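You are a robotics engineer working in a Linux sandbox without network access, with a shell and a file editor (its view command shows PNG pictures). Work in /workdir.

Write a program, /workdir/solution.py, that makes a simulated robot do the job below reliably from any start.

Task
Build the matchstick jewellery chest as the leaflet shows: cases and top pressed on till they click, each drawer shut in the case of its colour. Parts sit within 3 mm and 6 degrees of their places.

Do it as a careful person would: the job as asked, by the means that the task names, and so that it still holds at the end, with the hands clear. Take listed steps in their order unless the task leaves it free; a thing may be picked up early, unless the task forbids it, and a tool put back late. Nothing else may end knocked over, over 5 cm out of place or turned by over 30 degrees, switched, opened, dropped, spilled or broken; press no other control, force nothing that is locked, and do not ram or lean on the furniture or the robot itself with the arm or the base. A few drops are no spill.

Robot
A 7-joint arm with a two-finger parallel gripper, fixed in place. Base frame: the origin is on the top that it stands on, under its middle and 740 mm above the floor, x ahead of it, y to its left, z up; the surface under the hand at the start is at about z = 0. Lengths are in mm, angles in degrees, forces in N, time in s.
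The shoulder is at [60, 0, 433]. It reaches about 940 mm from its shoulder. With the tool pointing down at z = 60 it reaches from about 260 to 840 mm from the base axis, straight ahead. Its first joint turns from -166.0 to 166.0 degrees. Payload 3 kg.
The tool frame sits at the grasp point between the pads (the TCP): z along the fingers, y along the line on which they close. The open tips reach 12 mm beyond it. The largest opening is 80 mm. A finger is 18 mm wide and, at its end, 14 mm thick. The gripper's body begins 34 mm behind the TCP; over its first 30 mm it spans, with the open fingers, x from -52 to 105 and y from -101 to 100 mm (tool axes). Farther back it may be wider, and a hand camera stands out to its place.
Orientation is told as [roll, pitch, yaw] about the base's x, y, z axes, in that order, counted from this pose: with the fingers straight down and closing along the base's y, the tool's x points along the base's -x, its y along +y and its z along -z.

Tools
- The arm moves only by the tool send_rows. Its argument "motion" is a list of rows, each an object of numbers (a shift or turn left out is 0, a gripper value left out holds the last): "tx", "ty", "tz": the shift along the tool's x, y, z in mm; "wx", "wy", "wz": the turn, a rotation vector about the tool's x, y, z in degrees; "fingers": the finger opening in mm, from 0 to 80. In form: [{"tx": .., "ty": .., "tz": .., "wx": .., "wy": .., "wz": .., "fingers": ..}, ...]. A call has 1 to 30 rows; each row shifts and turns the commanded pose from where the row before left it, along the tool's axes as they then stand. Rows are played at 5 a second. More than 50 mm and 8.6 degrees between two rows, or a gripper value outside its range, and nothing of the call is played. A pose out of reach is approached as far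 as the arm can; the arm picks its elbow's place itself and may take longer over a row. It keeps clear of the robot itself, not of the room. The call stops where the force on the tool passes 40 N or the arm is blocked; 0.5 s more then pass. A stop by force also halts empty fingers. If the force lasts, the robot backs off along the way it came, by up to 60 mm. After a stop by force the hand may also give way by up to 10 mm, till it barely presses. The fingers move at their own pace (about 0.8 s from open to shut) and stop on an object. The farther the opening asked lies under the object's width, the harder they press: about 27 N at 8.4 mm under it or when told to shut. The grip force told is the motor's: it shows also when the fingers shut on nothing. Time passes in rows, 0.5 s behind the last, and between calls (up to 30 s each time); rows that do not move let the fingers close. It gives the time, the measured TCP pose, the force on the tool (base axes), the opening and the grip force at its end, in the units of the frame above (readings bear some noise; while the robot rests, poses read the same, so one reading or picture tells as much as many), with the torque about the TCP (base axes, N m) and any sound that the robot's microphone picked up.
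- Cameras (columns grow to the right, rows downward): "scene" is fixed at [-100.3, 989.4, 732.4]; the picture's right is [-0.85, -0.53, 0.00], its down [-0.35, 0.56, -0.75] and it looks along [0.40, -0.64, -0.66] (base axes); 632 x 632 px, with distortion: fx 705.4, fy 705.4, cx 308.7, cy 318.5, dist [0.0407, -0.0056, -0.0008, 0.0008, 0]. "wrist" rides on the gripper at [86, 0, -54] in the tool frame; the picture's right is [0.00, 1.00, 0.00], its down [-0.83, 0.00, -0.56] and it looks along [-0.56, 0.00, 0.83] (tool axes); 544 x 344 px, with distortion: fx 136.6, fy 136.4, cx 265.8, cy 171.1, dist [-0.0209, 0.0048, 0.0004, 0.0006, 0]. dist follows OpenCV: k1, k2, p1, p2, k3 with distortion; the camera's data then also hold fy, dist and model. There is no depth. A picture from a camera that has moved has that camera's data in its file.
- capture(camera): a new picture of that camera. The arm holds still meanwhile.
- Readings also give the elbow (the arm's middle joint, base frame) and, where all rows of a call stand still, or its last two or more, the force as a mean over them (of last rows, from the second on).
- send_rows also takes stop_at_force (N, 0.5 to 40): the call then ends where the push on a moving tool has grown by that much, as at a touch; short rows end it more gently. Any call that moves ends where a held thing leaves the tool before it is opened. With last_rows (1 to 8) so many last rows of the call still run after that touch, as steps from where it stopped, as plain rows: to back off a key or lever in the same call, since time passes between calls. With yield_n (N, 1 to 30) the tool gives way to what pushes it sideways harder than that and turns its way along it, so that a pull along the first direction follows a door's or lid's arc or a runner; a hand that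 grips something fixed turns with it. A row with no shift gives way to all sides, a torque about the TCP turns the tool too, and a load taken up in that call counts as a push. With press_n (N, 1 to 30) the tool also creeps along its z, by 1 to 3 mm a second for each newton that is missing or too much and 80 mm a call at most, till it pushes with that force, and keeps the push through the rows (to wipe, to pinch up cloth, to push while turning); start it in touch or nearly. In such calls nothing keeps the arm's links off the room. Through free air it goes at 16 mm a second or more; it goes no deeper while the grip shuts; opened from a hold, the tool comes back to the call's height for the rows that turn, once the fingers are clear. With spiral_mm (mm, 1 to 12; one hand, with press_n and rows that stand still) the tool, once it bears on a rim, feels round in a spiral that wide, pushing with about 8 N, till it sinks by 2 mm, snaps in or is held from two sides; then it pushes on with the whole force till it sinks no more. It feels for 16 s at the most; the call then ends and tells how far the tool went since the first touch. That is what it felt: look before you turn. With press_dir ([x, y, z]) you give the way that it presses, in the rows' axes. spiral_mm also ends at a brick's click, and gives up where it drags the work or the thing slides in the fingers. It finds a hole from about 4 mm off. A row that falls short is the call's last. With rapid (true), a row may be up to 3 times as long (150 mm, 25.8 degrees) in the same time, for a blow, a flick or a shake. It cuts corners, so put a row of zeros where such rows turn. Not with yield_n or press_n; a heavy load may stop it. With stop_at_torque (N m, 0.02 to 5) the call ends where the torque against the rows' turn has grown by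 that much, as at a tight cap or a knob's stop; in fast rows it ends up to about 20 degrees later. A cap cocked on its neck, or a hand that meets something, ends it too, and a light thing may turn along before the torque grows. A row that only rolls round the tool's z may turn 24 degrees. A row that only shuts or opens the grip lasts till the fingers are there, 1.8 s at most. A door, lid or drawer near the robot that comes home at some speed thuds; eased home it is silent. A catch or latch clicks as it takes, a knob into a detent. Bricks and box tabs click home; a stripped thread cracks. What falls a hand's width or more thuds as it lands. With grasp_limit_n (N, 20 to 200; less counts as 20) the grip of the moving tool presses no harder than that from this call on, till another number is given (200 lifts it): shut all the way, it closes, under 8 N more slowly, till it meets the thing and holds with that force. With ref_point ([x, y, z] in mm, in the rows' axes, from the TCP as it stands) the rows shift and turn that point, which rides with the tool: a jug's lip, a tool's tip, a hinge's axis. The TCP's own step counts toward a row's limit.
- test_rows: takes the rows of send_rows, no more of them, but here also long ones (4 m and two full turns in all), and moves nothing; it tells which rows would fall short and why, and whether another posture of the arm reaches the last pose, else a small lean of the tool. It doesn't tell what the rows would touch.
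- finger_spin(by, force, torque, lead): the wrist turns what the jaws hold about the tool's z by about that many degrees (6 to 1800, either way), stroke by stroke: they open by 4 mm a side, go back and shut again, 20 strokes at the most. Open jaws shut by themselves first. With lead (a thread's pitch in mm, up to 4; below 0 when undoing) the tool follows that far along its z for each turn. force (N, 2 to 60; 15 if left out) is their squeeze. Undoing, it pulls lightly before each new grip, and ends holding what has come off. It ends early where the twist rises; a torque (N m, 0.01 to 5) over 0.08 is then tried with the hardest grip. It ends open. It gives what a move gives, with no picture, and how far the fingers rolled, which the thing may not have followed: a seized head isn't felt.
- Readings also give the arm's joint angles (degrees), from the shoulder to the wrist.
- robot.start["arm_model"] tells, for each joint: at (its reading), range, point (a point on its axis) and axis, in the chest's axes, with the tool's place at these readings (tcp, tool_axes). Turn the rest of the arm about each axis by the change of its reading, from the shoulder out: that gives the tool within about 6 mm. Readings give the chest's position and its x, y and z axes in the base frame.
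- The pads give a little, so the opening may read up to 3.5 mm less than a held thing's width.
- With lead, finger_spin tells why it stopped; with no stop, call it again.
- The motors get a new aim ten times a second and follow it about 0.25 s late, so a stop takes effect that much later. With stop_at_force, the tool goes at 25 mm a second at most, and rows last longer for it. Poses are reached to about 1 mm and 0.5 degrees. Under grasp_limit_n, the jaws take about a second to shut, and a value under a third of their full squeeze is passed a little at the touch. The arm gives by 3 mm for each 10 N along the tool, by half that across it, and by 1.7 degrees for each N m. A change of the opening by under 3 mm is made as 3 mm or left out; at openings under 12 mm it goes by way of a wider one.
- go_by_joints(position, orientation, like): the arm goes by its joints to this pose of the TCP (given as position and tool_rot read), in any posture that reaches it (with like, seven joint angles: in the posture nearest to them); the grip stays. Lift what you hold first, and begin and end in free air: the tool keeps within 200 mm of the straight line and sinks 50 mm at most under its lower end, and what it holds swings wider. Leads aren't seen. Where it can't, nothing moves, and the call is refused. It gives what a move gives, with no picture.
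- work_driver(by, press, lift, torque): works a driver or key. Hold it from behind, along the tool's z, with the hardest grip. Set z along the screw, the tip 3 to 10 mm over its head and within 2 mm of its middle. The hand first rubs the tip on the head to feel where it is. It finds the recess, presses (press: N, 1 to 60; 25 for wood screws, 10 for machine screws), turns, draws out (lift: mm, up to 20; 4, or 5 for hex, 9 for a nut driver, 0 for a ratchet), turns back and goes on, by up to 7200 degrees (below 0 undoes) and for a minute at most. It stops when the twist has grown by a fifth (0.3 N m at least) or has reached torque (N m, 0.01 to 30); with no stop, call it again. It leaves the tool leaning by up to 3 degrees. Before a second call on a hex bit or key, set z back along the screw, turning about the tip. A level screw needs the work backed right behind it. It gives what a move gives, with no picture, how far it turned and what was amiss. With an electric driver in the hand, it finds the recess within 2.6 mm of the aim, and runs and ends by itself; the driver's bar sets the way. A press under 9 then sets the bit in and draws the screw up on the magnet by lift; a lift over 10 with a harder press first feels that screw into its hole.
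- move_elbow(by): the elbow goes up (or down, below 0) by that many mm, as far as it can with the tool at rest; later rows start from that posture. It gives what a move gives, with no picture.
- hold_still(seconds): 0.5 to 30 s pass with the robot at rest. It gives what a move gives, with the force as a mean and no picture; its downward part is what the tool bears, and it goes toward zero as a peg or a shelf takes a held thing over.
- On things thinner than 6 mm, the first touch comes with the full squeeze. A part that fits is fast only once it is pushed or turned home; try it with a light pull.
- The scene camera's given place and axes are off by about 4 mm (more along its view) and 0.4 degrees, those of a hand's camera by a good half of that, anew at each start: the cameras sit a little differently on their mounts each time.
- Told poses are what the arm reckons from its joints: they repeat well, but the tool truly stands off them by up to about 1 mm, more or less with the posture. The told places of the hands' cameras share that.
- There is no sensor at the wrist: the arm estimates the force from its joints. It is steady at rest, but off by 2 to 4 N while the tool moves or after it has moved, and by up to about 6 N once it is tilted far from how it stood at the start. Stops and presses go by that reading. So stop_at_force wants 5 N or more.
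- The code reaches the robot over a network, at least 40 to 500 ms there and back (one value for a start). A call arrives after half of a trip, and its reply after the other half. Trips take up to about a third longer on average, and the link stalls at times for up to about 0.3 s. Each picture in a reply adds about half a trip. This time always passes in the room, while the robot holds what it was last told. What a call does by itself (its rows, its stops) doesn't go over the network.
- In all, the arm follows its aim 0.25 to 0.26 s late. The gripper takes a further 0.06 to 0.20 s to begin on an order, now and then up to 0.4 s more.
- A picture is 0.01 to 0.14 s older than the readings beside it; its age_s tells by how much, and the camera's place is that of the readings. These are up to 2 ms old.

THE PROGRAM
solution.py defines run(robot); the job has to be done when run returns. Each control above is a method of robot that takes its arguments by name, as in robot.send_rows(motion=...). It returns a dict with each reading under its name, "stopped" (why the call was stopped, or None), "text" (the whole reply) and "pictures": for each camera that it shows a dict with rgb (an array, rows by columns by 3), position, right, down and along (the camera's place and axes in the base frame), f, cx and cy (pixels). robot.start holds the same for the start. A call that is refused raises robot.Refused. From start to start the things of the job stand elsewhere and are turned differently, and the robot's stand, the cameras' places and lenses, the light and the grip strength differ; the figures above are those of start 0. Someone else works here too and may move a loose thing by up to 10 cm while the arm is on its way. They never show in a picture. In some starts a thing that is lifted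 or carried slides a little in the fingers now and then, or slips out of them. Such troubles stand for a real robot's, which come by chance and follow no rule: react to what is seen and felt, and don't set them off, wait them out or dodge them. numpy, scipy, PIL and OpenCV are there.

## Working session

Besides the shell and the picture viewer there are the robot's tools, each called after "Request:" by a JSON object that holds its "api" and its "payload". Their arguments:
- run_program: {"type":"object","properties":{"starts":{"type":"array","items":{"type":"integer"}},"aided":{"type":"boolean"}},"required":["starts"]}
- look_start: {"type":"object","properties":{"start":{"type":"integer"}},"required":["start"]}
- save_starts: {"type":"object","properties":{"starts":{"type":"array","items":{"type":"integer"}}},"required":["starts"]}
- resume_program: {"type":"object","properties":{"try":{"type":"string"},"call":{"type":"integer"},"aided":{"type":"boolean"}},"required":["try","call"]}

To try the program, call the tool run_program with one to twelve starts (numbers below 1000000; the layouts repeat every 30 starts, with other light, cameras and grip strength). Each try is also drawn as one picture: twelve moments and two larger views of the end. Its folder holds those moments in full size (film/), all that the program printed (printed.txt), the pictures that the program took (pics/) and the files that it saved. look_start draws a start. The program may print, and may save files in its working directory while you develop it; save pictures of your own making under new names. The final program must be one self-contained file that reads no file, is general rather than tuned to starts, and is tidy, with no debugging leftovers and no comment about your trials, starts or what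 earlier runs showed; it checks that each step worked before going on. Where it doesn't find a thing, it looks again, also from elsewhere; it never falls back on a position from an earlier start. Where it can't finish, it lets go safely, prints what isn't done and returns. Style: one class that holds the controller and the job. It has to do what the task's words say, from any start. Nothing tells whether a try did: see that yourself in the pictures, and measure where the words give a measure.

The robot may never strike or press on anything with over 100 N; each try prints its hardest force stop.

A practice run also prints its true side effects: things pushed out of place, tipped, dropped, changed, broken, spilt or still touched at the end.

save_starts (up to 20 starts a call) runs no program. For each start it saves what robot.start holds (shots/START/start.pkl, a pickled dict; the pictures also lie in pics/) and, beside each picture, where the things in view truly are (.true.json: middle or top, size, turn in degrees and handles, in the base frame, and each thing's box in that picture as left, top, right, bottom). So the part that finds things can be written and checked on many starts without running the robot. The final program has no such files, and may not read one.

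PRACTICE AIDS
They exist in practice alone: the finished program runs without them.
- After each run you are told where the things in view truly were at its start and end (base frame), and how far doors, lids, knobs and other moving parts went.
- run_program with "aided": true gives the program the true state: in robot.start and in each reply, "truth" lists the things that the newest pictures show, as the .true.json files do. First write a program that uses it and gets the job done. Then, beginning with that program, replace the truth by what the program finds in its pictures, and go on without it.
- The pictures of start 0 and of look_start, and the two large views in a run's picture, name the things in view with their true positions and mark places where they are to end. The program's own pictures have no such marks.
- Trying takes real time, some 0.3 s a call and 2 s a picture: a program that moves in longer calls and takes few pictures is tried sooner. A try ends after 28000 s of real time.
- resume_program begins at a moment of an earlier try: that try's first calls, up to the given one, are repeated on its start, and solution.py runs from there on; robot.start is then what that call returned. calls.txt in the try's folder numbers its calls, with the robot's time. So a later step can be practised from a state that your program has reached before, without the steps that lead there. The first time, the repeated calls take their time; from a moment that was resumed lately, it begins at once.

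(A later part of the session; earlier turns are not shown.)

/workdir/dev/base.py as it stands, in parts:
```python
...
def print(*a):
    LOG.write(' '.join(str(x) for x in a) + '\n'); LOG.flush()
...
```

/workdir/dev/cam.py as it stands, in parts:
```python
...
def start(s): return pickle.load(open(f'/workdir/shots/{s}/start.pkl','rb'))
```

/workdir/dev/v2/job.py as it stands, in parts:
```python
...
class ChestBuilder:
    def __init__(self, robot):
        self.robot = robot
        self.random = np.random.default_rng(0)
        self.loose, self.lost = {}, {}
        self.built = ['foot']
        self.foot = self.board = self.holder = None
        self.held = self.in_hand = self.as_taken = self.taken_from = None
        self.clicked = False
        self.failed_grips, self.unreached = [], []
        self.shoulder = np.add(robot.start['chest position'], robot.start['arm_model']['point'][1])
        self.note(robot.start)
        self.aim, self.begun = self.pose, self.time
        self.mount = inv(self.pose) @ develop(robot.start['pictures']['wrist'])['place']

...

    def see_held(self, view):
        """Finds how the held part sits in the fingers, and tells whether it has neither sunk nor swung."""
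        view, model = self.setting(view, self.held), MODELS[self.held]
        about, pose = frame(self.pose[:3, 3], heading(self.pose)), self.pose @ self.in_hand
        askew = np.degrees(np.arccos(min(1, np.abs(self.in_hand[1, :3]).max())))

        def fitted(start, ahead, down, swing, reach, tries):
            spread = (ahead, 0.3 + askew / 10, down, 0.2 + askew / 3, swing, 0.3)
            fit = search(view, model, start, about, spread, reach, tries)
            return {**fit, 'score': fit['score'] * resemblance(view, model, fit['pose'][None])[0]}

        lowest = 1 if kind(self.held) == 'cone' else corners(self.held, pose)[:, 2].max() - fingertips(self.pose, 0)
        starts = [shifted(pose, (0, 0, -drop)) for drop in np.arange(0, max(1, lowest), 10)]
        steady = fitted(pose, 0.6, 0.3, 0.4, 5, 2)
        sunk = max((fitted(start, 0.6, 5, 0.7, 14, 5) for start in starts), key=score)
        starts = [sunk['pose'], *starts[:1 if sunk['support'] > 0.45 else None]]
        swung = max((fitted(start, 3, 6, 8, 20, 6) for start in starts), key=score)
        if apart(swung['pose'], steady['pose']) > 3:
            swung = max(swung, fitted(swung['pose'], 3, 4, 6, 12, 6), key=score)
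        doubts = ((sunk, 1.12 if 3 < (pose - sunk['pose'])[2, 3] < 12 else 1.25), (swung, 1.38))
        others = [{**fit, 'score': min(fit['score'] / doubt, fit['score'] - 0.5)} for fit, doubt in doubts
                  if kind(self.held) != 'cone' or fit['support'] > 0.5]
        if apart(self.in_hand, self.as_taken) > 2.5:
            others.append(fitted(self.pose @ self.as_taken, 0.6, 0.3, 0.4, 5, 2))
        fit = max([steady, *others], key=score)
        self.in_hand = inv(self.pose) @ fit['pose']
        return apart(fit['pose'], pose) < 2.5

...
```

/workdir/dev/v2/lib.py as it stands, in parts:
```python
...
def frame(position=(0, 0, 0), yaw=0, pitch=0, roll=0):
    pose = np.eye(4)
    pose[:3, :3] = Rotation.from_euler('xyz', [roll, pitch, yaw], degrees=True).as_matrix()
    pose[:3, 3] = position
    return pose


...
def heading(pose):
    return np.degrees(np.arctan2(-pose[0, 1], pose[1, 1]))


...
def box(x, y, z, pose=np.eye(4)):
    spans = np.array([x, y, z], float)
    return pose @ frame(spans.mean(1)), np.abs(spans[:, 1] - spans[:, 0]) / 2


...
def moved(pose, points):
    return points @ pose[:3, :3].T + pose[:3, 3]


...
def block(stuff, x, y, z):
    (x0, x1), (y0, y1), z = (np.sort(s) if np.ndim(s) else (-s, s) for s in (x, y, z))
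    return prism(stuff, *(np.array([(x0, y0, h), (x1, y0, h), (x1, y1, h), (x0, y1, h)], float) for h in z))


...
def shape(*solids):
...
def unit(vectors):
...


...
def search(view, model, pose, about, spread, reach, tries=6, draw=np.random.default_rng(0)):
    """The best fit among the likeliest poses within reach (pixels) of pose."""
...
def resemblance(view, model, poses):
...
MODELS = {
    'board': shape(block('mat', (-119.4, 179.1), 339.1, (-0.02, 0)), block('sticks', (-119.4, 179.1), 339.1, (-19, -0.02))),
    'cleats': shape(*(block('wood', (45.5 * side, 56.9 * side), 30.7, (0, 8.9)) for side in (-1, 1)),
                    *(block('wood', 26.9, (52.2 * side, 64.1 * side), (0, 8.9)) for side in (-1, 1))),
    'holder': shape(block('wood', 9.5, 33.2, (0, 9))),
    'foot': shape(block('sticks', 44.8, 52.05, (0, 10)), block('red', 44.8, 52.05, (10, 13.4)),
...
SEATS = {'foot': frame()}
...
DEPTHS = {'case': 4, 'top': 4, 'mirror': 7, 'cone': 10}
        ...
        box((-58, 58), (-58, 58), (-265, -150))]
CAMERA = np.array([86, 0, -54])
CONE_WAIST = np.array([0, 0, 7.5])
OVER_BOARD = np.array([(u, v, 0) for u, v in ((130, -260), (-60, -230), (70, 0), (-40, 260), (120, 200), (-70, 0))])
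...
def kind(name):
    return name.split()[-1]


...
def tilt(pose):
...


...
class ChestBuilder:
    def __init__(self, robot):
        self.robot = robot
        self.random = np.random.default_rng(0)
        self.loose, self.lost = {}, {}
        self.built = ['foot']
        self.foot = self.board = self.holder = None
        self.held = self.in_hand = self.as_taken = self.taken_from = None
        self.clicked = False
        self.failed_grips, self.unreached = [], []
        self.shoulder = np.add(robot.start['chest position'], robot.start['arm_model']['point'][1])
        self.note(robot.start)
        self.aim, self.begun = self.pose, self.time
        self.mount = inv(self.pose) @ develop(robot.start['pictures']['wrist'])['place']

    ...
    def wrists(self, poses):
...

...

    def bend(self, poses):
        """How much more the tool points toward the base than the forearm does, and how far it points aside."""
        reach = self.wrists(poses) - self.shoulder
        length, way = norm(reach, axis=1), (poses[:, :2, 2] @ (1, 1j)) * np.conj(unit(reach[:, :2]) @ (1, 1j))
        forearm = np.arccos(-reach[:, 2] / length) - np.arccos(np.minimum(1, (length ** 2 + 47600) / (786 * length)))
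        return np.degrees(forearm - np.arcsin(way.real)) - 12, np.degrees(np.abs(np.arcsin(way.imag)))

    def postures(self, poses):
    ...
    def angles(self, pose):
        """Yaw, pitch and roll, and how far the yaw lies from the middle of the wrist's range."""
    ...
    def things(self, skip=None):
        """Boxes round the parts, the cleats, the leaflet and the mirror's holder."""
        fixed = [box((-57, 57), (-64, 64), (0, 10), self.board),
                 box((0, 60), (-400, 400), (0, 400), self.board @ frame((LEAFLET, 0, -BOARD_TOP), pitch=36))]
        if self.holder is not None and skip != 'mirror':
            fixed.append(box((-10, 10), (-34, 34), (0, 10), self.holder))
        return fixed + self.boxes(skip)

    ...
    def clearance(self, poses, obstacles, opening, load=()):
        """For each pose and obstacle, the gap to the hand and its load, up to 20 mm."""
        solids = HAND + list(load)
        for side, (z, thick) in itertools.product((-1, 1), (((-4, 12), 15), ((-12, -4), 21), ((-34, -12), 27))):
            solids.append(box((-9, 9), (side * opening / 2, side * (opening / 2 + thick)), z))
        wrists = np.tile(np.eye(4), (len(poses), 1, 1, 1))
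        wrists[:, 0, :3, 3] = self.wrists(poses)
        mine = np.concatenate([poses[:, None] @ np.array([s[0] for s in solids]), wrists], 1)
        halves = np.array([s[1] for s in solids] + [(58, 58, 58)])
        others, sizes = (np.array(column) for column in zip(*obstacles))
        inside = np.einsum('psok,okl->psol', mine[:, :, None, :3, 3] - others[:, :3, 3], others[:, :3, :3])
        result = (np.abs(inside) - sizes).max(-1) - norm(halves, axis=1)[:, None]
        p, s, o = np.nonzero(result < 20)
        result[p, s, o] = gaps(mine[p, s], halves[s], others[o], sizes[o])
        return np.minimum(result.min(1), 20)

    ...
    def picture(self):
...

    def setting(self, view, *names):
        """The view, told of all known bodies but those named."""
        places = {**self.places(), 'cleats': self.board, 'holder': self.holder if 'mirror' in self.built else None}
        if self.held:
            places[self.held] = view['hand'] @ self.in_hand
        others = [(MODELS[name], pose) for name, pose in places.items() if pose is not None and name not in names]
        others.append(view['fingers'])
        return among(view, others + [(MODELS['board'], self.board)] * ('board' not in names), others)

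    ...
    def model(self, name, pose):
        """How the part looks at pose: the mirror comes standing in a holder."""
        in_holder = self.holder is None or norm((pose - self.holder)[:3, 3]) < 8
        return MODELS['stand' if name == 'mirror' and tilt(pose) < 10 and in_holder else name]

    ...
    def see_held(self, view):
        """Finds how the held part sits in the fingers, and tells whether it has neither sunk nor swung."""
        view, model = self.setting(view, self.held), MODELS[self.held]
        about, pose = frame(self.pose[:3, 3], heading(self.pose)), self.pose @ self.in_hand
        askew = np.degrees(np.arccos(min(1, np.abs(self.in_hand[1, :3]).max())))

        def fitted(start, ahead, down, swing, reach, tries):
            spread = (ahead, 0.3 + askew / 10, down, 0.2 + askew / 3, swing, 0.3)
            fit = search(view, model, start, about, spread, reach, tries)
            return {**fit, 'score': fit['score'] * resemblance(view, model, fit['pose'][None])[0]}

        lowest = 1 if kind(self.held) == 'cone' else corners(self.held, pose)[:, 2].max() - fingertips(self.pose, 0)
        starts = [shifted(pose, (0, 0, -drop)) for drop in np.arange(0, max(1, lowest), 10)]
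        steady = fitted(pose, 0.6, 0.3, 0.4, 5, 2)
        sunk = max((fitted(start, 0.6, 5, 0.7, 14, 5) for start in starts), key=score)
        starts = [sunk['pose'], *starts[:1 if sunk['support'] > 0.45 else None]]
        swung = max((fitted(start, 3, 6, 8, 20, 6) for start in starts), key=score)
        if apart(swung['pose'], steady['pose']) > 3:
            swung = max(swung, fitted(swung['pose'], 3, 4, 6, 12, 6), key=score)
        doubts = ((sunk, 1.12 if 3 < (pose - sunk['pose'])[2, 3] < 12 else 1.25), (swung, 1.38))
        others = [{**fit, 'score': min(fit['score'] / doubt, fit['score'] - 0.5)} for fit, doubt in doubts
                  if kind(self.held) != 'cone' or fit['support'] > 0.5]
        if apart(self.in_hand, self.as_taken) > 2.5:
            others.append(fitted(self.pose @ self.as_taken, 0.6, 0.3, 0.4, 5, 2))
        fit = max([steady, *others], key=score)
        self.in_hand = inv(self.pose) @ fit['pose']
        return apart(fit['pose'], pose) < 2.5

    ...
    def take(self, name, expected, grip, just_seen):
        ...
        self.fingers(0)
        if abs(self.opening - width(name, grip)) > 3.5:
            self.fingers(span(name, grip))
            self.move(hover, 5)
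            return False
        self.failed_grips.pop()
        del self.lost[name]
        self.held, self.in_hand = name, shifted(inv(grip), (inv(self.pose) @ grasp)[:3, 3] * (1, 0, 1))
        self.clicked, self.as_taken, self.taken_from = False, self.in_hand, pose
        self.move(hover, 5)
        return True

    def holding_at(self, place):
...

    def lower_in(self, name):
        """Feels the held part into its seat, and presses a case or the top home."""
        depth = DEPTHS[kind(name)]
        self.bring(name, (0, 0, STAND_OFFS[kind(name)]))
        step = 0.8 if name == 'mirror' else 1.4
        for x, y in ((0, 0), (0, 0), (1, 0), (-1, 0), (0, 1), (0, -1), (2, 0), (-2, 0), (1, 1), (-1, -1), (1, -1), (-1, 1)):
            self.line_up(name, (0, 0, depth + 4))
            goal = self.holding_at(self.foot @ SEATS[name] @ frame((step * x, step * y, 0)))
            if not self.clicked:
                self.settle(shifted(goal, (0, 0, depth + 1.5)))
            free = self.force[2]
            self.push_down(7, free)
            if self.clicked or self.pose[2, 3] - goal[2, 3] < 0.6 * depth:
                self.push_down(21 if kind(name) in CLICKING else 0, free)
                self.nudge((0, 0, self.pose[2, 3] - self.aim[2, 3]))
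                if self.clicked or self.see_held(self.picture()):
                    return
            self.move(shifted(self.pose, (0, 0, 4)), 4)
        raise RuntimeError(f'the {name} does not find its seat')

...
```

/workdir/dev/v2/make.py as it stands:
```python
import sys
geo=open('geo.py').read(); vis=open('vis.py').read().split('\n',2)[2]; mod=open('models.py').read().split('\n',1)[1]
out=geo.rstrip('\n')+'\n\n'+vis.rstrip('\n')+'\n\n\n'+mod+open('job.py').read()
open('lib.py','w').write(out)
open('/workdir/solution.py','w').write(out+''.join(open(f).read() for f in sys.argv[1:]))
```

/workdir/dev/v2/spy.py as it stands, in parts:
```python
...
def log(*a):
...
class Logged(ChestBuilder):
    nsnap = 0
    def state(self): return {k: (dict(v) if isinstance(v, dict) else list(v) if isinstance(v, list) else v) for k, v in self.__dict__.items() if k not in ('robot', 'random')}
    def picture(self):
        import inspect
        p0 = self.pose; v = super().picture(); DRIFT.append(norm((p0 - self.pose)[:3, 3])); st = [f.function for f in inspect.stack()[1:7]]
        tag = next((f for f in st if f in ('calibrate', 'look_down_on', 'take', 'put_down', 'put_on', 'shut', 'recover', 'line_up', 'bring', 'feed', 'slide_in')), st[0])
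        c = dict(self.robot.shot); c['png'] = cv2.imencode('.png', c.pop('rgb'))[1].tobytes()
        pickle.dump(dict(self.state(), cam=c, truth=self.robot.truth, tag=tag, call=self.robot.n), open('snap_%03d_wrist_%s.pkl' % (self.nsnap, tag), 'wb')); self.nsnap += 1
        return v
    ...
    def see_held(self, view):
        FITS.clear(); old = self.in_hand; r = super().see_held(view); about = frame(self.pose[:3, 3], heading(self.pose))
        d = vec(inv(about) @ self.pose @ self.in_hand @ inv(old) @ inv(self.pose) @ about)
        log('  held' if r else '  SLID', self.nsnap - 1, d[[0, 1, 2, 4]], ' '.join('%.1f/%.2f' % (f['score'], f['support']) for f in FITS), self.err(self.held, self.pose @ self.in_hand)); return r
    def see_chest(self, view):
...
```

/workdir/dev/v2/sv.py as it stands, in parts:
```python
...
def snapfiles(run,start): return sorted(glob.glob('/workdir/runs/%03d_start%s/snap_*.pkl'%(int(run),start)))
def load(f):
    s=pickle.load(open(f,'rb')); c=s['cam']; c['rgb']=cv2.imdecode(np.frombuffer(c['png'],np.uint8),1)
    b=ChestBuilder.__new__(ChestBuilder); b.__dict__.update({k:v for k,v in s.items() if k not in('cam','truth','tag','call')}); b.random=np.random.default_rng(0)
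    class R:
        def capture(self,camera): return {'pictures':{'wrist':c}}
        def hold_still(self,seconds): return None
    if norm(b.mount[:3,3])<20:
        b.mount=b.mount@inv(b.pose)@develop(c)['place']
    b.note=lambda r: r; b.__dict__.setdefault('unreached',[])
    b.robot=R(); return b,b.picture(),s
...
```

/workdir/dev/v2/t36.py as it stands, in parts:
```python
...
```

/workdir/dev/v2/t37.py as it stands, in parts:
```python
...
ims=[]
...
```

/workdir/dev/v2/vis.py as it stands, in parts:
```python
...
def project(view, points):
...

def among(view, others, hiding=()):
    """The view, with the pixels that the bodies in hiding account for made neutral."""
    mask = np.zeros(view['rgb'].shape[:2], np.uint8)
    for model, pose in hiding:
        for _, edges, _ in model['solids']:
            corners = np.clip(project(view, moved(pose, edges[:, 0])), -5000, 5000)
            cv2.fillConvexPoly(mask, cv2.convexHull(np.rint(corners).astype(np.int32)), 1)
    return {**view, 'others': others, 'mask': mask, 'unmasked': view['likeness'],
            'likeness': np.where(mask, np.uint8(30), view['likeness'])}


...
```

```bash
cd /workdir/dev/v2 && export OMP_NUM_THREADS=1 && cat > t38.py <<'E'
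from sv import *
np.set_printoptions(suppress=True,precision=1,linewidth=200)
import glob
st=pickle.load(open(sorted(glob.glob('/workdir/shots/*/start.pkl'))[0],'rb')); arm=st['arm_model']
print(arm)
def fk(q):
    link=frame(st['chest position']); pts=[]
    for axis,point,angle in zip(np.array(arm['axis']),np.array(arm['point']),q-np.array(arm['at'])):
        turn=cv2.Rodrigues(np.radians(angle)*axis)[0]
        link[:3]=link[:3]@np.r_[np.c_[turn,point-turn@point],[(0,0,0,1)]]; pts.append(moved(link,point))
    return np.array(pts)
for s_,k in ((1026,144),(1026,145),(1021,227),(1021,228)):
    b,v,s=load(snapfiles(41,s_)[k]); p=fk(b.joints)
    print(s_,k,s['tag'],'tcp',moved(inv(b.board),b.pose[:3,3]),np.array(b.angles(b.pose))-(heading(b.board),0,0,0),b.joints); print(moved(inv(b.board),p[3:])); print('wrist',moved(inv(b.board),b.wrists(b.pose[None])), b.bend(b.pose[None]), b.built[-1])
E
python t38.py; grep -n -B2 -A8 "PUSH mirror" /workdir/runs/041_start1021/log.txt | cut -c1-250
```

```text
{'at': [56.72, 0.01, 0.52, 129.98, -0.03, 49.96, 57.27], 'range': [[-164.0, 164.0], [-99.0, 99.0], [-164.0, 164.0], [6.0, 174.0], [-164.0, 164.0], [-33.0, 179.0], [-209.0, 119.0]], 'point': [[60.0, 0.0, 0.0], [60.0, 0.0, 0.0], [60.0, 0.0, 316.0], [104.7, 69.4, 316.0], [292.6, 361.4, 132.4], [292.6, 361.4, 132.4], [340.2, 435.5, 25.5]], 'axis': [[0.0, 0.0, 1.0], [-0.836, 0.5488, 0.0], [0.0001, 0.0001, 1.0], [-0.8409, 0.5411, 0.0], [0.4146, 0.6443, -0.6427], [-0.8411, 0.5408, -0.0004], [0.0008, 0.0005, -1.0]], 'slides': [False, False, False, False, False, False, False], 'tcp': [340.3, 435.5, -74.5], 'tool_axes': [[-1.0, 0.0001, -0.0008], [0.0001, 1.0, 0.0005], [0.0008, 0.0005, -1.0]]}
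1026 144 put_down tcp [-76.2 149.4  43.2] [179.9  45.9   0.   45.1] [ 98.7  49.9 -15.7 107.6 -60.7  39.9 -38. ]
[[-248.9 -131.9  549.5]
 [-176.7   95.4  237.4]
 [-176.7   95.4  237.4]
 [-148.   149.4  113.1]]
wrist [[-183.7   84.4  229.7]] (array([18.6]), array([45.7])) mirror
1026 145 take tcp [-65.6 150.4  43.5] [180.  -33.9   0.1  70.7] [  50.2   53.    18.8   99.4   20.8   47.  -132.9]
[[ -55.5 -177.8  534.5]
 [  -0.1   86.3  249.1]
 [  -0.1   86.3  249.1]
 [ -10.2  150.7  126.8]]
wrist [[ -3.3  90.5 251.1]] (array([43.2]), array([30.7])) mirror
1021 227 look_down_on tcp [-167.5  200.    94.8] [180.2  14.2   0.   43.2] [ 59.7  43.7 -15.6 106.2  -6.5  32.1 -81.6]
[[-243.6 -159.5  579.4]
 [-205.7  112.4  298.5]
 [-205.7  112.4  298.5]
 [-192.4  199.4  191.6]]
wrist [[-197.   114.6  300.7]] (array([31.9]), array([14.2])) yellow drawer
1021 228 look_down_on tcp [287.1 128.9 135.3] [-0.1 -0.1 -0.1 94.4] [ 1.1 54.1  4.4 75.8 -4.8 50.2 51.9]
[[  11.2 -208.7  524.5]
 [ 232.7   59.7  342.3]
 [ 232.7   59.7  342.3]
 [ 287.4  128.7  235.4]]
wrist [[229.5  62.5 342.3]] (array([50.3]), array([0.1])) yellow drawer
162-  FOUND 227 mirror [201.8 128.7  32.9] BAD [ 99.4 112.    8.3] a-147 t132/90 0.91
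163-  looked 50 172s True [([97.0, -7.0, 3.0], 90)]
164:PUSH mirror [201.8 128.7  32.9] #1246
165-  #1252 2737s send_rows [679.6, 49.7, 64.7] [0.4, -0.7, 1.8] 0.0 ['the forearm leant on something, up to 35 N', 'stopped in row 10: the arm was blocked (forearm on something outside); the commanded pose is now the measured one']
166-PRINT Trouble: the arm was stopped on its way.
167-  #1254 2740s send_rows [679.8, 50.0, 65.0] [0.4, -0.6, 1.5] 12.9 ['the forearm leant on something, up to 7 N']
168-  #1255 2742s send_rows [679.0, 50.2, 99.1] [0.3, -1.3, -0.6] 12.9 ['the forearm leant on something, up to 7 N']
169-  looked 57 184s False [([97.0, -7.0, 3.0], 90)]
170-PRINT Trouble: the mirror is not in sight.
171-  looked 67 231s False [([97.0, -7.0, 3.0], 90)]
172-PRINT Trouble: the mirror is not in sight.
```

```bash
cd /workdir/dev/v2 && export OMP_NUM_THREADS=1 && cp lib.py lib_prev.py && python - <<'E'
s=open('job.py').read()
def rep(a,b,n=1):
    global s
    assert s.count(a)==n,(a,s.count(a)); s=s.replace(a,b)
# the holder once emptied
rep("        self.clicked = False\n        self.failed_grips, self.unreached = [], []\n        self.shoulder","        self.clicked = self.holder_emptied = False\n        self.failed_grips, self.unreached = [], []\n        self.shoulder")
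rep("""        if self.holder is not None and skip != 'mirror':
            fixed.append(box((-10, 10), (-34, 34), (0, 10), self.holder))""","""        if self.holder is not None and (self.holder_emptied or skip != 'mirror'):
            fixed.append(box((-10, 10), (-34, 34), (0, 8.5), self.holder))""")
rep("'holder': self.holder if 'mirror' in self.built else None}","'holder': self.holder if self.holder_emptied else None}")
rep("""        in_holder = self.holder is None or norm((pose - self.holder)[:3, 3]) < 8
        return MODELS['stand' if name == 'mirror' and tilt(pose) < 10 and in_holder else name]""",
"""        in_holder = self.holder is None or norm((pose - self.holder)[:3, 3]) < 8 and not self.holder_emptied
        return MODELS['stand' if name == 'mirror' and tilt(pose) < 10 and in_holder else name]""")
rep("""        self.clicked, self.as_taken, self.taken_from = False, self.in_hand, pose
""","""        self.clicked, self.as_taken, self.taken_from = False, self.in_hand, pose
        if self.model(name, pose) is MODELS['stand']:
            self.holder, self.holder_emptied = pose, True
""")
# the forearm
rep('''    def bend(self, poses):
        """How much more the tool points toward the base than the forearm does, and how far it points aside."""
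        reach = self.wrists(poses) - self.shoulder
        length, way = norm(reach, axis=1), (poses[:, :2, 2] @ (1, 1j)) * np.conj(unit(reach[:, :2]) @ (1, 1j))
        forearm = np.arccos(-reach[:, 2] / length) - np.arccos(np.minimum(1, (length ** 2 + 47600) / (786 * length)))
        return np.degrees(forearm - np.arcsin(way.real)) - 12, np.degrees(np.abs(np.arcsin(way.imag)))
''','''    def forearms(self, poses):
        """The forearm's bearing as a unit vector, and its angle from the plumb line in radians."""
        reach = self.wrists(poses) - self.shoulder
        length = norm(reach, axis=1)
        inner = np.arccos(np.minimum(1, (length ** 2 + 47600) / (786 * length)))
        return unit(reach[:, :2]), np.arccos(-reach[:, 2] / length) - inner

    def bend(self, poses):
        """How much more the tool points toward the base than the forearm does, and how far it points aside."""
        bearing, slope = self.forearms(poses)
        way = (poses[:, :2, 2] @ (1, 1j)) * np.conj(bearing @ (1, 1j))
        return np.degrees(slope - np.arcsin(way.real)) - 12, np.degrees(np.abs(np.arcsin(way.imag)))
''')
rep('''        """For each pose and obstacle, the gap to the hand and its load, up to 20 mm."""''','''        """For each pose and obstacle, the gap to forearm, hand and load, up to 20 mm."""''')
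rep('''        wrists = np.tile(np.eye(4), (len(poses), 1, 1, 1))
        wrists[:, 0, :3, 3] = self.wrists(poses)
        mine = np.concatenate([poses[:, None] @ np.array([s[0] for s in solids]), wrists], 1)
        halves = np.array([s[1] for s in solids] + [(58, 58, 58)])
''','''        (bearing, slope), arm = self.forearms(poses), np.tile(np.eye(4), (len(poses), len(FOREARM), 1, 1))
        to_elbow = np.c_[-np.sin(slope)[:, None] * bearing, np.cos(slope)]
        arm[..., :3, 3] = self.wrists(poses)[:, None] + to_elbow[:, None] * np.c_[list(FOREARM)]
        mine = np.concatenate([poses[:, None] @ np.array([s[0] for s in solids]), arm], 1)
        halves = np.array([s[1] for s in solids] + [(half,) * 3 for half in FOREARM.values()])
''')
rep("CAMERA = np.array([86, 0, -54])\n","# Cubes round the forearm: how far from the wrist they lie, and their half sizes.\nFOREARM = {0: 68, 100: 55, 200: 55}\nCAMERA = np.array([86, 0, -54])\n")
# the held part
rep('''        others = [{**fit, 'score': min(fit['score'] / doubt, fit['score'] - 0.5)} for fit, doubt in doubts
                  if kind(self.held) != 'cone' or fit['support'] > 0.5]
''','''        doubts = [(fit, doubt * (1.5 if moved(fit['pose'] - pose, model['middle'])[2] > 0.5 else 1)) for fit, doubt in doubts]
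        others = [{**fit, 'score': min(fit['score'] / doubt, fit['score'] - 0.5)} for fit, doubt in doubts
                  if fit['support'] > max(steady['support'] - 0.03, 0.5 * (kind(self.held) == 'cone'))]
''')
rep('''                if self.clicked or self.see_held(self.picture()):
                    return
''','''                if self.clicked or self.seems_seated(name):
                    return
''')
rep('''    def lower_in(self, name):
''','''    def seems_seated(self, name):
        self.see_held(self.picture())
        x, y, z = (inv(self.foot @ SEATS[name]) @ self.pose @ self.in_hand)[:3, 3]
        return np.hypot(x, y) < 5 and z < 0.6 * DEPTHS[kind(name)] + 1

    def lower_in(self, name):
''')
open('job.py','w').write(s)
s=open('sv.py').read()
rep("b.__dict__.setdefault('unreached',[])","b.__dict__.setdefault('unreached',[]); b.__dict__.setdefault('holder_emptied','mirror' in b.built or b.held=='mirror' or len(b.built)==10 and 'mirror' in b.lost)")
open('sv.py','w').write(s)
E
python make.py && python t37.py && python t36.py 41 1021 mirror "range(177,198)" | cut -c1-170; sed -n 1,200p dry.py
```

```text
1026 105 bring True grip [ 0.   0.  41.4  0.  55.   0. ] err [1.3 0.6 1.6] 0 [1.1 0.6 1.5] 0 2 55.5
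1026 106 line_up True grip [ 0.2  0.  41.5 -0.1 55.   0.1] err [1.4 0.2 1.5] 0 [1.4 0.2 1.5] 0 2 55.5
1026 128 put_on False grip [-0.1  0.1 42.4  0.1 15.  -0.1] err [-0.1  0.1  0.3] 0 [ 0.4  0.3 -1.6] 3 0 56.1
1028 204 bring False grip [12.8 -0.  42.3  0.  75.   0. ] err [-1.5  0.4  1.2] 0 [-14.    0.4   2.5] 24 0 54.7
1028 208 put_on True grip [12.6 -0.2 42.3 -0.1 75.2  0.1] err [-0.9  0.5  1.8] 0 [-0.9  0.5  1.8] 0 0 54.7
1028 209 line_up True grip [11.1 -0.2 35.  -0.1 69.5  0.1] err [-0.   1.1  4.3] 0 [-2.1  1.   4.5] 0 6 54.7
178 cam[ 36.  -1. 250.] 1.25 [133.  -4.  32.] t143 | 1.17 [66. -7. 31.] t158
179 cam[ 24.   6. 261.] 1.34 [132.  -2.  33.] t144 | 1.31 [130.   2.  37.] t145
180 cam[ 124. -112.  161.] 0.95 [118. -10.  33.] t110 | 0.87 [ 65. -34.  46.] t148
181 cam[243. -12. 161.] 0.95 [130. -13.  40.] t34 | 0.86 [132.  -2.  43.] t31
182 cam[143. 106. 161.] *0.98 [92. -7.  3.] t90 | 0.79 [78. 27. 42.] t34
183 cam[278.  97. 148.] 1.19 [129.   2.  11.] t108 | 1.14 [132.   5.  16.] t107
184 cam[263. 251. 148.] 1.04 [199. 269.  29.] t148 | 0.75 [199. 320.  32.] t105
185 cam[108. 237. 149.] 0.76 [97. 66. 42.] t142 | 0.73 [98. 72. 41.] t129
186 cam[123.  82. 150.] 0.95 [122.  -5.  18.] t108 | 0.89 [134.  24.  35.] t133
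187 cam[108. 211. 149.] 0.82 [82. 26. 28.] t90 | 0.75 [80. 30. 28.] t90
188 cam[265. 196. 150.] 0.98 [202. 126.  25.] t156 | 0.97 [200. 252.  23.] t149
189 cam[-47.  -1. 266.] 0.90 [-49.   1.  31.] t93 | 0.87 [119. -13.  29.] t108
190 cam[  61. -112.  166.] *1.33 [97. -8.  3.] t91 | 0.96 [ 25. -52. 148.] t92
191 cam[172.  -5. 167.] *1.15 [98. -7.  5.] t88 | *1.14 [98. -7.  5.] t88
192 cam[ 65. 109. 167.] 0.77 [ 74. -13.  28.] t90 | 0.75 [69.  6. 27.] t88
193 cam[207. -17. 149.] 0.91 [115. -10.  13.] t110 | 0.89 [117.  -6.   5.] t86
194 cam[105. 102. 149.] 0.92 [20. 59. 52.] t142 | 0.92 [20. 61. 53.] t148 | *0.91 [ 95. -10.   3.] t96
195 cam[-13.   1. 250.] 1.03 [122.   1.  33.] t127 | 1.02 [120.  -2.  43.] t110
196 cam[  88. -118.  149.] 0.99 [109.  -7.  28.] t136 | 0.96 [79. -4. 27.] t77
197 cam[  22. -103.  164.] 0.82 [112. -20.  25.] t89 | 0.80 [67. -5. 28.] t89
"""Kinematic dry runs: dry.py MODE N [kinds]   MODE: std | moved | upright | tumbled"""
import sys,time,pickle,collections,traceback
from lib import *
np.set_printoptions(suppress=True,precision=0,linewidth=200)
LAY={'A':(0,(287,425),0),'B':(2,(287,475),0),'C':(15,(287,375),0),'D':(10,(237,425),0),'E':(1,(503,168),-45),'F':(9,(475,-187),-90)}
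STD={'red case':(-50,280),'green case':(80,160),'blue case':(-50,160),'yellow case':(80,280),'red drawer':(47,-245),'green drawer':(-53,-145),'blue drawer':(-53,-245),'yellow drawer':(47,-145),'top':(138,-160),'mirror':(142,0),'left cone':(138,-250),'right cone':(138,-305)}
import glob
def start(n): return pickle.load(open(glob.glob('/workdir/shots/%d/start.pkl'%n)[0],'rb'))
STARTS={k:start(v[0]) for k,v in LAY.items()}
class R:
    Refused=KeyError
    def __init__(s,st): s.start=st; s.b=None
    def test_rows(s,motion):
        q,p=s.b.joints,s.b.aim
        for row in motion:
            n=p@twist(np.array([row[k] for k in ('tx','ty','tz','wx','wy','wz')]))
            for w in blend(p,n,(.25,.5,.75,1)): q=step(q,w)
            p=n
            if short(q,p): s.b.notes.append('t'); return {'text':'fall short'}
        return {'text':''}
    def hold_still(s,seconds): return s.reply()
    def reply(s):
        b=s.b; t=Rotation.from_matrix((b.pose@DOWN)[:3,:3]).as_euler('xyz',degrees=True)
        return {'tool_rot':t,'position':b.pose[:3,3],'ft_force':(0,0,0),'opening':b.opening,'joint angles':b.joints,'text':'','stopped':None}
    def move_elbow(s,by):
        b=s.b
        for sg in (1,-1):
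            prev=None
            for _ in range(60):
                q0=b.joints; n=np.linalg.svd(jac(q0,b.pose)[0])[2][-1]; n=n*sg*np.sign(n[0]) if prev is None else n*np.sign(n@prev); prev=n
                q=step(q0+3*n,b.pose)
                if fk(q)[2][3,2]<fk(q0)[2][3,2]+0.02 or (q<=LO).any() or (q>=HI).any(): break
                b.joints=q
        return s.reply()
AM=STARTS['A']['arm_model']; LO,HI=np.array(AM['range']).T
def fk(q):
    link,ax,pt=frame((0,0,433.2)),[],[]
    for a,p,d in zip(np.array(AM['axis']),np.array(AM['point']),q-np.array(AM['at'])):
        t=cv2.Rodrigues(np.radians(d)*a)[0]; link=link@np.r_[np.c_[t,p-t@p],[(0,0,0,1)]]; ax.append(link[:3,:3]@a); pt.append(moved(link,p))
    return link@np.r_[np.r_[AM['tool_axes'],[AM['tcp']]].T,[(0,0,0,1)]],np.array(ax),np.array(pt)
def jac(q,pose):
    here,ax,pt=fk(q)
    return np.c_[np.radians(np.cross(ax,here[:3,3]-pt)),ax].T,np.r_[(pose-here)[:3,3],here[:3,:3]@turn_between(here,pose)]
def step(q,pose):
    for _ in range(3):
        J,e=jac(q,pose); d=np.linalg.pinv(J)@e; out=(q+d<LO)|(q+d>HI)
        if out.any():
            fix=np.where(out,np.clip(q+d,LO,HI)-q,0); d=fix+np.linalg.pinv(J*~out,1e-3)@(e-J@fix)
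        q=np.clip(q+d*min(1,20/np.abs(d).max()),LO,HI)
    return q
def short(q,pose): return np.abs(jac(q,pose)[1]).max()>2
class Dry(ChestBuilder):
    def __init__(s,lay):
        r=R(STARTS[lay]); super().__init__(r); r.b=s; _,xy,yaw=LAY[lay]
        s.board=s.foot=frame((*xy,27),yaw); s.holder=s.board@frame((142,0,0)); s.world={n:s.board@frame((*p,0)) for n,p in STD.items()}; s.notes=[]; s.rows=0; s.takes=0
    def play(s,rows,**o):
        lo,hi=np.array(s.robot.start['arm_model']['range']).T
        for row in rows:
            s.rows+=1
            if 'fingers' in row:
                s.opening=row['fingers'] or (s.target or 0)
            elif row:
                s.pose=s.pose@twist(np.array([row[k] for k in ('tx','ty','tz','wx','wy','wz')])); s.joints=step(s.joints,s.pose)
                if short(s.joints,s.pose): s.notes.append('LIMIT %s'%s.joints); s.aim=s.pose; raise RuntimeError('limit')
    target=None
    def picture(s): return {'x':1}
    def setting(s,v,*n): return v
    def locate(s,views,name,pose): return 1,pose
    def survey(s,v,skip=None): pass
    def shows(s,*a): return True
    def track_down(s,n): s.find(0,[n])
    def find(s,views,names,least=0):
        for n in list(names):
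            if n in s.lost: s.loose[n]=s.lost.pop(n)
    def see_held(s,v): return True
    def see_chest(s,v): return s.foot
    def see_placed(s,n,v): return np.eye(4)
    def push_clear(s,n):
        p=s.loose[n]; s.notes.append('push'); M=s.move; G=[]
        def mv(goal,*a,**k): G.append(goal); return M(goal,*a,**k)
        s.move=mv
        try: super().push_clear(n)
        finally: del s.move
        d=(G[1]-G[0])[:3,3]; s.lost[n]=shifted(p,d*(1-10/norm(d))); s.lost[n][2,3]+=27-corners(n,p)[:,2].min()
    def push_down(s,f,free): s.nudge((0,0,-DEPTHS[kind(s.held)]-1.5)) if f==7 else 0; s.clicked=kind(s.held) in CLICKING
    def take(s,name,*a):
        s.target=width(name,a[1]); s.takes+=1
        if s.takes>(25 if len(s.world_names)>1 else 7): raise OSError('loop')
        try: return super().take(name,*a)
        finally: s.target=None
    def travel(s,goal):
        r=super().travel(goal)
        if abs(s.joints[4])-s.joints[5]>85: s.notes.append('awk%s'%s.joints[4:6])
        if not r: s.notes.append('noway%s%s'%(moved(inv(s.board),goal[:3,3]),np.array(s.angles(goal))[:2]))
        return r
def scenario(mode,k,kinds):
    g=np.random.default_rng(k); lay='AAABCDDEF'[k%9] if mode!='std' else 'ABCDEF'[k%6]; b=Dry(lay); b.random=g; names=list(SEATS)[1:]
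    if mode=='std': b.loose=dict(b.world); return b,names,lay
    name=g.choice([n for n in names if kind(n) in kinds]); i=names.index(name); b.built+=names[:i]; b.loose={n:b.world[n] for n in names[i+1:]}
    for _ in range(1000):
        tl=(0,0)
        if mode=='moved':
            a=g.uniform(0,7); p=np.array(STD[name])+g.uniform(50,100)*np.array([np.cos(a),np.sin(a)]); yaw=g.uniform(-6,6)
        else:
            p=np.array(STD[name])*g.uniform(0,1)+g.normal(0,45,2); yaw=g.normal(0,25) if mode=='upright' else g.uniform(0,360)
            if mode=='tumbled': T=TUMBLES[kind(name)]; tl=T[g.integers(len(T))]
            if mode=='near': T=((0,0),(0,0))*(kind(name) not in ('mirror','cone'))+TUMBLES[kind(name)][:2 if name=='mirror' else 9]; tl=T[g.integers(len(T))]; p=g.normal(0,60,2)
        pose=b.board@frame((*p,0),yaw)@resting(name,*tl)
        if -100<p[0]<160 and abs(p[1])<320 and room_for(name,pose,b.obstacles(name)[2:])>(10 if mode=='moved' else 1) and (mode!='near' or room_for(name,pose,b.things(name)[:1])<12): break
    else: return None,None,None
    b.loose[name]=pose; b.opening=60
    b.travel(b.board@(tool((-79,0,130),180,60) if kind(name)=='drawer' else tool((0,0,260 if i>8 else 190),0,0))); b.notes=[]; b.rows=0
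    return b,[name],'%s %s at %s yaw %.0f tilt %s room %.0f'%(lay,name,p,yaw,tl,room_for(name,pose,b.obstacles(name)[2:]))
if __name__=='__main__':
    mode=sys.argv[1]; ks=eval(sys.argv[2]); ks=range(ks) if isinstance(ks,int) else ks; kinds=sys.argv[3].split(',') if len(sys.argv)>3 else list(WIDTHS); tot=collections.Counter(); T=[]
    import lib; 
    for k in ks:
        b,names,txt=scenario(mode,k,kinds)
        if b is None: continue
        b.world_names=names; lib.print=lambda t: b.notes.append(t[9:]); t=time.time()
        try:
            for n in names: b.fit_part(n)
            ok=True
        except (RuntimeError,OSError) as e: ok=False; b.notes.append(str(e))
        tot[kind(names[0]),ok]+=1; T.append(time.time()-t); tot['takes',b.takes]+=1
        if not ok or mode=='std' or any(n not in 'st' for n in b.notes): print(k,'ok' if ok else 'FAIL',txt,'takes',b.takes,'rows',b.rows,'%.0fs'%T[-1],str(dict(collections.Counter(b.notes)))[:170],flush=True)
    print(sorted(tot.items()),'time med %.1f max %.1f'%(np.median(T),max(T)))
```

```bash
cd /workdir/dev/v2 && export OMP_NUM_THREADS=1 && cat > t39.py <<'E'
import lib
from sv import *
np.set_printoptions(suppress=True,precision=1,linewidth=200)
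for st,k in ((1028,204),(1028,205),(1028,207),(1026,128)):
    b,v,s=load(snapfiles(41,st)[k]); ih=b.in_hand; t=[t for t in s['truth'] if t['name']=='little mirror'][0]
    view,model=b.setting(v,'mirror'),MODELS['mirror']; about,pose=frame(b.pose[:3,3],heading(b.pose)),b.pose@b.as_taken
    print(st,k)
    for sp,reach,tries in (((.6,.3,.3,.2,.4,.3),5,2),((1.5,.3,1.5,.2,1,.3),8,3),((1.5,.3,1.5,.2,2,.3),8,3),((3,.3,6,.2,8,.3),20,6)):
        f=search(view,model,pose,about,sp,reach,tries); r=resemblance(view,model,f['pose'][None])[0]
        print('  %.1f %.2f %.2f -> %.1f'%(f['score'],f['support'],r,f['score']*r),moved(f['pose'],np.array([0,0,33]))-t['centre'],round(tilt(f['pose'])))
E
python t39.py
```

```text
1028 204
  13.1 0.39 0.45 -> 5.9 [-1.3  0.5  1.2] 0
  14.7 0.41 0.45 -> 6.6 [-0.8  0.5  1.7] 1
  14.7 0.42 0.45 -> 6.6 [-0.8  0.5  1.4] 1
  22.2 0.62 0.57 -> 12.6 [-12.4   0.4   2.9] 22
1028 205
  12.3 0.37 0.45 -> 5.5 [-1.3  0.5  1.2] 0
  14.1 0.40 0.45 -> 6.3 [-0.8  0.5  1.6] 1
  14.0 0.40 0.45 -> 6.3 [-0.8  0.5  1.4] 1
  21.3 0.60 0.58 -> 12.3 [-12.2   0.4   3. ] 21
1028 207
  20.1 0.51 0.40 -> 8.1 [-1.5  0.7  1.5] 0
  20.4 0.52 0.41 -> 8.3 [-1.3  0.7  1.8] 0
  20.4 0.52 0.41 -> 8.3 [-1.3  0.7  1.8] 0
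  21.8 0.49 0.42 -> 9.1 [1.1 0.6 6.9] 1
1026 128
  15.2 0.43 0.43 -> 6.5 [-0.4  0.2  0.5] 0
  17.4 0.48 0.43 -> 7.4 [-0.4  0.2 -0. ] 1
  18.8 0.50 0.49 -> 9.2 [-0.5  0.2 -0.2] 2
  19.6 0.52 0.49 -> 9.7 [ 0.2  0.3 -1.2] 3
```

```bash
cd /workdir/dev/v2 && export OMP_NUM_THREADS=1 && cat > t39.py <<'E'
import lib
from sv import *
np.set_printoptions(suppress=True,precision=1,linewidth=200)
M={'old':MODELS['mirror'],
'flat':shape(block('wood', 3, 27.8, (0, 61.8)), block('red', (-3, -0.5), 27.8, (61.8, 65)), block('glass', (-3.02, 0), 21.85, (20.4, 51.9))),
'flat2':shape(block('wood', 3, 27.8, (0, 61.5)), block('red', (-3, 0), 27.8, (61.5, 64.6)), block('glass', (-3.02, 0), 21.85, (20.4, 51.9))),
'flat3':shape(block('wood', 3, 27.8, (0, 62)), block('red', (-3, 0), 27.8, (62, 64)), block('glass', (-3.02, 0), 21.85, (20.4, 51.9)))}
for st,k in ((1028,204),(1028,207),(1026,128),(1026,127),(1026,126),(1026,105)):
  b,v,s=load(snapfiles(41,st)[k]); ih=b.in_hand; t=[t for t in s['truth'] if t['name']=='little mirror'][0]
  print(st,k)
  for nm,model in M.items():
    view=b.setting(v,'mirror'); about,pose=frame(b.pose[:3,3],heading(b.pose)),b.pose@b.as_taken; o=[]
    for sp,reach,tries in (((.6,.3,.3,.2,.4,.3),5,2),((3,.3,6,.2,8,.3),20,6)):
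        f=search(view,model,pose,about,sp,reach,tries); r=resemblance(view,model,f['pose'][None])[0]
        o.append('%.1f %.2f %.2f -> %.1f %s %d'%(f['score'],f['support'],r,f['score']*r,moved(f['pose'],np.array([0,0,33]))-t['centre'],round(tilt(f['pose']))))
    print('  ',nm,' | '.join(o))
E
python t39.py
```

```text
1028 204
   old 13.1 0.39 0.45 -> 5.9 [-1.3  0.5  1.2] 0 | 22.9 0.62 0.57 -> 13.1 [-13.3   0.4   3.1] 25
   flat 8.8 0.37 0.43 -> 3.8 [-0.6  0.5  1. ] 0 | 17.4 0.59 0.53 -> 9.3 [-10.1   0.4   0.4] 17
   flat2 12.6 0.47 0.42 -> 5.3 [-0.5  0.5  1. ] 0 | 15.2 0.53 0.46 -> 7.0 [ 1.7  0.4 -3.8] 10
   flat3 16.2 0.55 0.42 -> 6.7 [-0.6  0.5  1.1] 0 | 17.7 0.58 0.49 -> 8.6 [3.8 0.6 1.3] 9
1028 207
   old 20.1 0.51 0.40 -> 8.1 [-1.5  0.7  1.5] 0 | 20.9 0.47 0.42 -> 8.8 [1.2 0.6 6.9] 1
   flat 14.4 0.51 0.41 -> 5.9 [-1.3  0.7  1.5] 0 | 14.9 0.51 0.40 -> 6.0 [-0.4  0.5  3.7] 0
   flat2 9.7 0.39 0.39 -> 3.8 [-1.8  0.7  1.5] 1 | 22.0 0.58 0.38 -> 8.4 [ 6.4  0.7 21.8] 4
   flat3 13.6 0.49 0.38 -> 5.2 [-0.9  0.7  1.4] 0 | 14.5 0.52 0.38 -> 5.5 [-1.8  0.6 -1. ] 0
1026 128
   old 15.9 0.45 0.44 -> 7.0 [-0.5  0.2  0.5] 0 | 19.6 0.52 0.49 -> 9.6 [ 0.2  0.3 -1.2] 3
   flat 12.2 0.38 0.44 -> 5.4 [-0.5  0.2  0.5] 0 | 17.0 0.47 0.49 -> 8.4 [ 0.1  0.3 -1.1] 2
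   flat2 13.8 0.41 0.44 -> 6.1 [-0.7  0.1  0.5] 0 | 16.2 0.45 0.49 -> 7.9 [-0.2  0.3 -0.8] 2
   flat3 20.1 0.47 0.46 -> 9.2 [-0.4  0.2  0.6] 0 | 26.1 0.58 0.50 -> 13.1 [-0.2  0.4 -0.8] 3
1026 127
   old 18.5 0.46 0.45 -> 8.3 [-0.1 -0.2  0.1] 0 | 20.7 0.50 0.45 -> 9.3 [ 1.1 -0.1 -1.3] 1
   flat 16.1 0.42 0.46 -> 7.4 [-0.  -0.2  0.1] 0 | 18.2 0.46 0.46 -> 8.3 [ 1.1 -0.1 -1.4] 1
   flat2 15.3 0.41 0.46 -> 7.0 [-0.  -0.2  0.1] 0 | 16.6 0.43 0.45 -> 7.5 [ 1.1 -0.1 -1.3] 1
   flat3 23.1 0.49 0.47 -> 10.8 [ 0.  -0.2  0.2] 0 | 23.7 0.50 0.49 -> 11.5 [ 0.5  0.  -1.7] 3
1026 126
   old 21.1 0.50 0.63 -> 13.2 [-0.2 -0.1  0.3] 0 | 22.6 0.53 0.64 -> 14.6 [ 0.3 -0.1 -0.6] 1
   flat 19.5 0.48 0.65 -> 12.8 [-0.3 -0.1  0.2] 0 | 20.6 0.46 0.72 -> 14.7 [ 1.8 -0.1  0.3] 4
   flat2 18.5 0.46 0.67 -> 12.3 [-0.4 -0.1  0.2] 0 | 22.4 0.48 0.73 -> 16.4 [ 0.7 -0.1  2.5] 7
   flat3 25.8 0.53 0.69 -> 17.7 [-0.2 -0.1  0.4] 0 | 26.4 0.54 0.72 -> 18.9 [-0.  -0.1 -0.8] 2
1026 105
   old 11.4 0.72 0.38 -> 4.4 [1.1 0.6 1.5] 0 | 21.7 0.53 0.35 -> 7.6 [4.7 0.6 4.8] 4
   flat 11.3 0.71 0.38 -> 4.3 [1.1 0.6 1.5] 0 | 15.3 0.40 0.39 -> 5.9 [2.5 0.6 2.1] 8
   flat2 8.8 0.59 0.38 -> 3.4 [1.  0.6 1.5] 0 | 18.5 0.48 0.34 -> 6.3 [4.6 0.6 3.6] 4
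   flat3 9.0 0.60 0.39 -> 3.5 [1.  0.6 1.5] 0 | 20.1 0.51 0.34 -> 6.8 [4.6 0.6 2.6] 4
```

```bash
cd /workdir/runs && ls | sed 's/_start.*//' | sort | uniq -c | tail -15 | tr '\n' ' '; echo; grep -H -E "^  SLID.* err|slipped" 03[3-9]_*/log.txt 040_*/printed.txt 2>/dev/null | sed -E 's/[0-9.-]+\/[0-9.]+ //g' | cut -c1-130 | head -70
```

```text
      1 025       1 026       1 027       6 028       6 031       1 032       1 033      12 034       4 035       4 036      12 037       8 038      10 039      10 040       6 041 
034_start208/log.txt:PRINT Trying again, as the red case slipped out of the fingers.
034_start209/log.txt:  SLID 14 [-2.2  0.  -0.4  0.1] err [ 0.7  0.3 -0.8] a-0 t0/1
035_start203/log.txt:  SLID 54 [-2.8 -0.  -7.9 10. ] err [-0.1 -0.  -0.5] a0 t10/9
035_start212/log.txt:PRINT Trying again, as the red case slipped out of the fingers.
035_start212/log.txt:  SLID 23 [ -0.7   0.  -16.1   0.8] err [ 0.3  0.2 -0.7] a-1 t1/0
036_start215/log.txt:  SLID 15 [10.  -0.   2.1  4.2] err [2.2 0.2 0.7] a-0 t85/86
036_start216/log.txt:PRINT Trouble: the yellow case slipped out of the fingers.
036_start216/log.txt:PRINT Trouble: the yellow drawer slipped out of the fingers.
037_start224/log.txt:  SLID 36 [-0.2  0.1 -2.6  1.8] err [-0.8 -0.2 -0.5] a-0 t2/0
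037_start224/log.txt:PRINT Trouble: the mirror slipped out of the fingers.
037_start225/log.txt:  SLID 24 [ 0.1  0.3 -2.5  0.7] err [-0.3  0.   1. ] a-0 t1/0
037_start225/log.txt:PRINT Trouble: the blue drawer slipped out of the fingers.
038_start218/log.txt:PRINT Trouble: the red drawer slipped out of the fingers.
038_start219/log.txt:PRINT Trouble: the green drawer slipped out of the fingers.
038_start219/log.txt:PRINT Trouble: the blue drawer slipped out of the fingers.
038_start219/log.txt:  SLID 73 [ -1.9  -0.2 -13.6 -19.1] err [ 1.2 -0.2  0.2] a1 t19/21
038_start219/log.txt:PRINT Trouble: the mirror slipped out of the fingers.
038_start220/log.txt:  SLID 53 [-0.   0.1 -3.5 -1.7] err [-0.4 -0.1  0.4] a-0 t2/1
038_start220/log.txt:  SLID 55 [-0.4  0.3 -0.6 -3.8] err [-0.  -0.3 -0.7] a0 t4/5
038_start224/log.txt:  SLID 24 [ 2.   0.2 -2.6 -0.8] err [-0.3  0.6 -0.5] a-0 t1/1
038_start224/log.txt:PRINT Trouble: the right cone slipped out of the fingers.
038_start225/log.txt:PRINT Trouble: the red drawer slipped out of the fingers.
039_start223/log.txt:  SLID 56 [ -3.3   0.2 -10.5 -19.9] err [-0.  -0.3 -0.6] a-0 t20/20
039_start227/log.txt:PRINT Trouble: the blue drawer slipped out of the fingers.
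039_start227/log.txt:PRINT Trouble: the right cone slipped out of the fingers.
039_start228/log.txt:  SLID 20 [ 0.3 -0.2  1.2  0.8] err [ 0.6  0.3 -0.6] a-1 t3/3
039_start229/log.txt:PRINT Trouble: the red case slipped out of the fingers.
039_start229/log.txt:  SLID 58 [ 1.2 -0.1 -1.4 -3.1] err [ 1.4  0.3 -0.6] a0 t93/95
039_start229/log.txt:PRINT Trouble: the red drawer slipped out of the fingers.
039_start236/log.txt:PRINT Trouble: the right cone slipped out of the fingers.
040_start1025/printed.txt:Trouble: the red case slipped out of the fingers.
040_start1029/printed.txt:Trouble: the green case slipped out of the fingers.
```

```bash
cd /workdir/dev/v2 && export OMP_NUM_THREADS=1 && python - <<'E'
def rep(a,b,n=1):
    global s
    assert s.count(a)==n,(a,s.count(a)); s=s.replace(a,b)
s=open('vis.py').read()
rep('''def among(view, others, hiding=()):
    """The view, with the pixels that the bodies in hiding account for made neutral."""
    mask = np.zeros(view['rgb'].shape[:2], np.uint8)
    for model, pose in hiding:
        for _, edges, _ in model['solids']:
            corners = np.clip(project(view, moved(pose, edges[:, 0])), -5000, 5000)
            cv2.fillConvexPoly(mask, cv2.convexHull(np.rint(corners).astype(np.int32)), 1)
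    return''','''def silhouette(view, bodies):
    mask = np.zeros(view['rgb'].shape[:2], np.uint8)
    for model, pose in bodies:
        for _, edges, _ in model['solids']:
            corners = np.clip(project(view, moved(pose, edges[:, 0])), -5000, 5000)
            cv2.fillConvexPoly(mask, cv2.convexHull(np.rint(corners).astype(np.int32)), 1)
    return mask


def pattern(view, mask):
    """The fine detail that the picture shows within a mask, as a unit vector."""
    weight, logs = mask[..., None].astype(np.float32).repeat(3, 2), np.log(view['rgb'] + 20)
    fine, coarse = (cv2.GaussianBlur(logs * weight, (0, 0), blur)[mask] / cv2.GaussianBlur(weight, (0, 0), blur)[mask]
                    for blur in (0.7, 1.8))
    return unit(np.tanh(20 * (fine - coarse)).ravel())


def among(view, others, hiding=()):
    """The view, with the pixels that the bodies in hiding account for made neutral."""
    mask = silhouette(view, hiding)
    return''')
open('vis.py','w').write(s)
s=open('job.py').read()
rep('''            self.holder, self.holder_emptied = pose, True
''','''            self.holder, self.holder_emptied = pose, True
        self.first_look = self.picture()
''')
rep("self.held = self.in_hand = self.as_taken = self.taken_from = None","self.held = self.in_hand = self.as_taken = self.taken_from = self.first_look = None")
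rep('''    def see_held(self, view):
''','''    def sameness(self, view):
        """How well the held part's pattern agrees with the one that it showed when it was taken."""
        first = self.first_look
        inside = silhouette(first, [(MODELS[self.held], first['hand'] @ self.as_taken)]) > silhouette(first, [first['fingers']])
        inside = cv2.erode(np.uint8(inside), np.ones((3, 3))) > 0
        return pattern(view, inside) @ pattern(first, inside)

    def see_held(self, view):
''')
open('job.py','w').write(s)
s=open('spy.py').read()
rep("if k not in ('robot', 'random')}","if k not in ('robot', 'random', 'first_look')}")
rep("""log('  held' if r else '  SLID', self.nsnap - 1, d[[0, 1, 2, 4]],""","""log('  held' if r else '  SLID', self.nsnap - 1, 'ncc %.2f' % self.sameness(view), self.held, d[[0, 1, 2, 4]],""")
rep("('calibrate', 'look_down_on',","('calibrate', 'seems_seated', 'look_down_on',")
open('spy.py','w').write(s)
s=open('dry.py').read()
rep("'text':'','stopped':None}","'text':'','stopped':None,'time_s':0}")
rep("    def see_held(s,v): return True\n","    def see_held(s,v): return True\n    def seems_seated(s,n): return True\n")
open('dry.py','w').write(s)
E
python make.py spy.py && (python dry.py std 6 | cut -c1-200; python dry.py moved 40 | cut -c1-200)
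```

```text
0 ok A takes 16 rows 1622 37s {}
1 ok B takes 16 rows 1468 27s {'LIMIT [ 72.  30. -27. 147. -71.  -4. -60.]': 1, 'limit.': 1}
2 ok C takes 16 rows 1666 30s {}
3 ok D takes 16 rows 1616 32s {}
4 ok E takes 15 rows 1488 31s {}
5 ok F takes 15 rows 1503 29s {}
[(('case', True), 6), (('takes', 15), 2), (('takes', 16), 4)] time med 30.6 max 37.2
36 ok A top at [151. -87.] yaw -3 tilt (0, 0) room 10 takes 1 rows 125 7s {'push': 1}
[(('case', True), 10), (('cone', True), 12), (('drawer', True), 13), (('mirror', True), 3), (('takes', 1), 26), (('takes', 2), 14), (('top', True), 2)] time med 2.4 max 17.0
```

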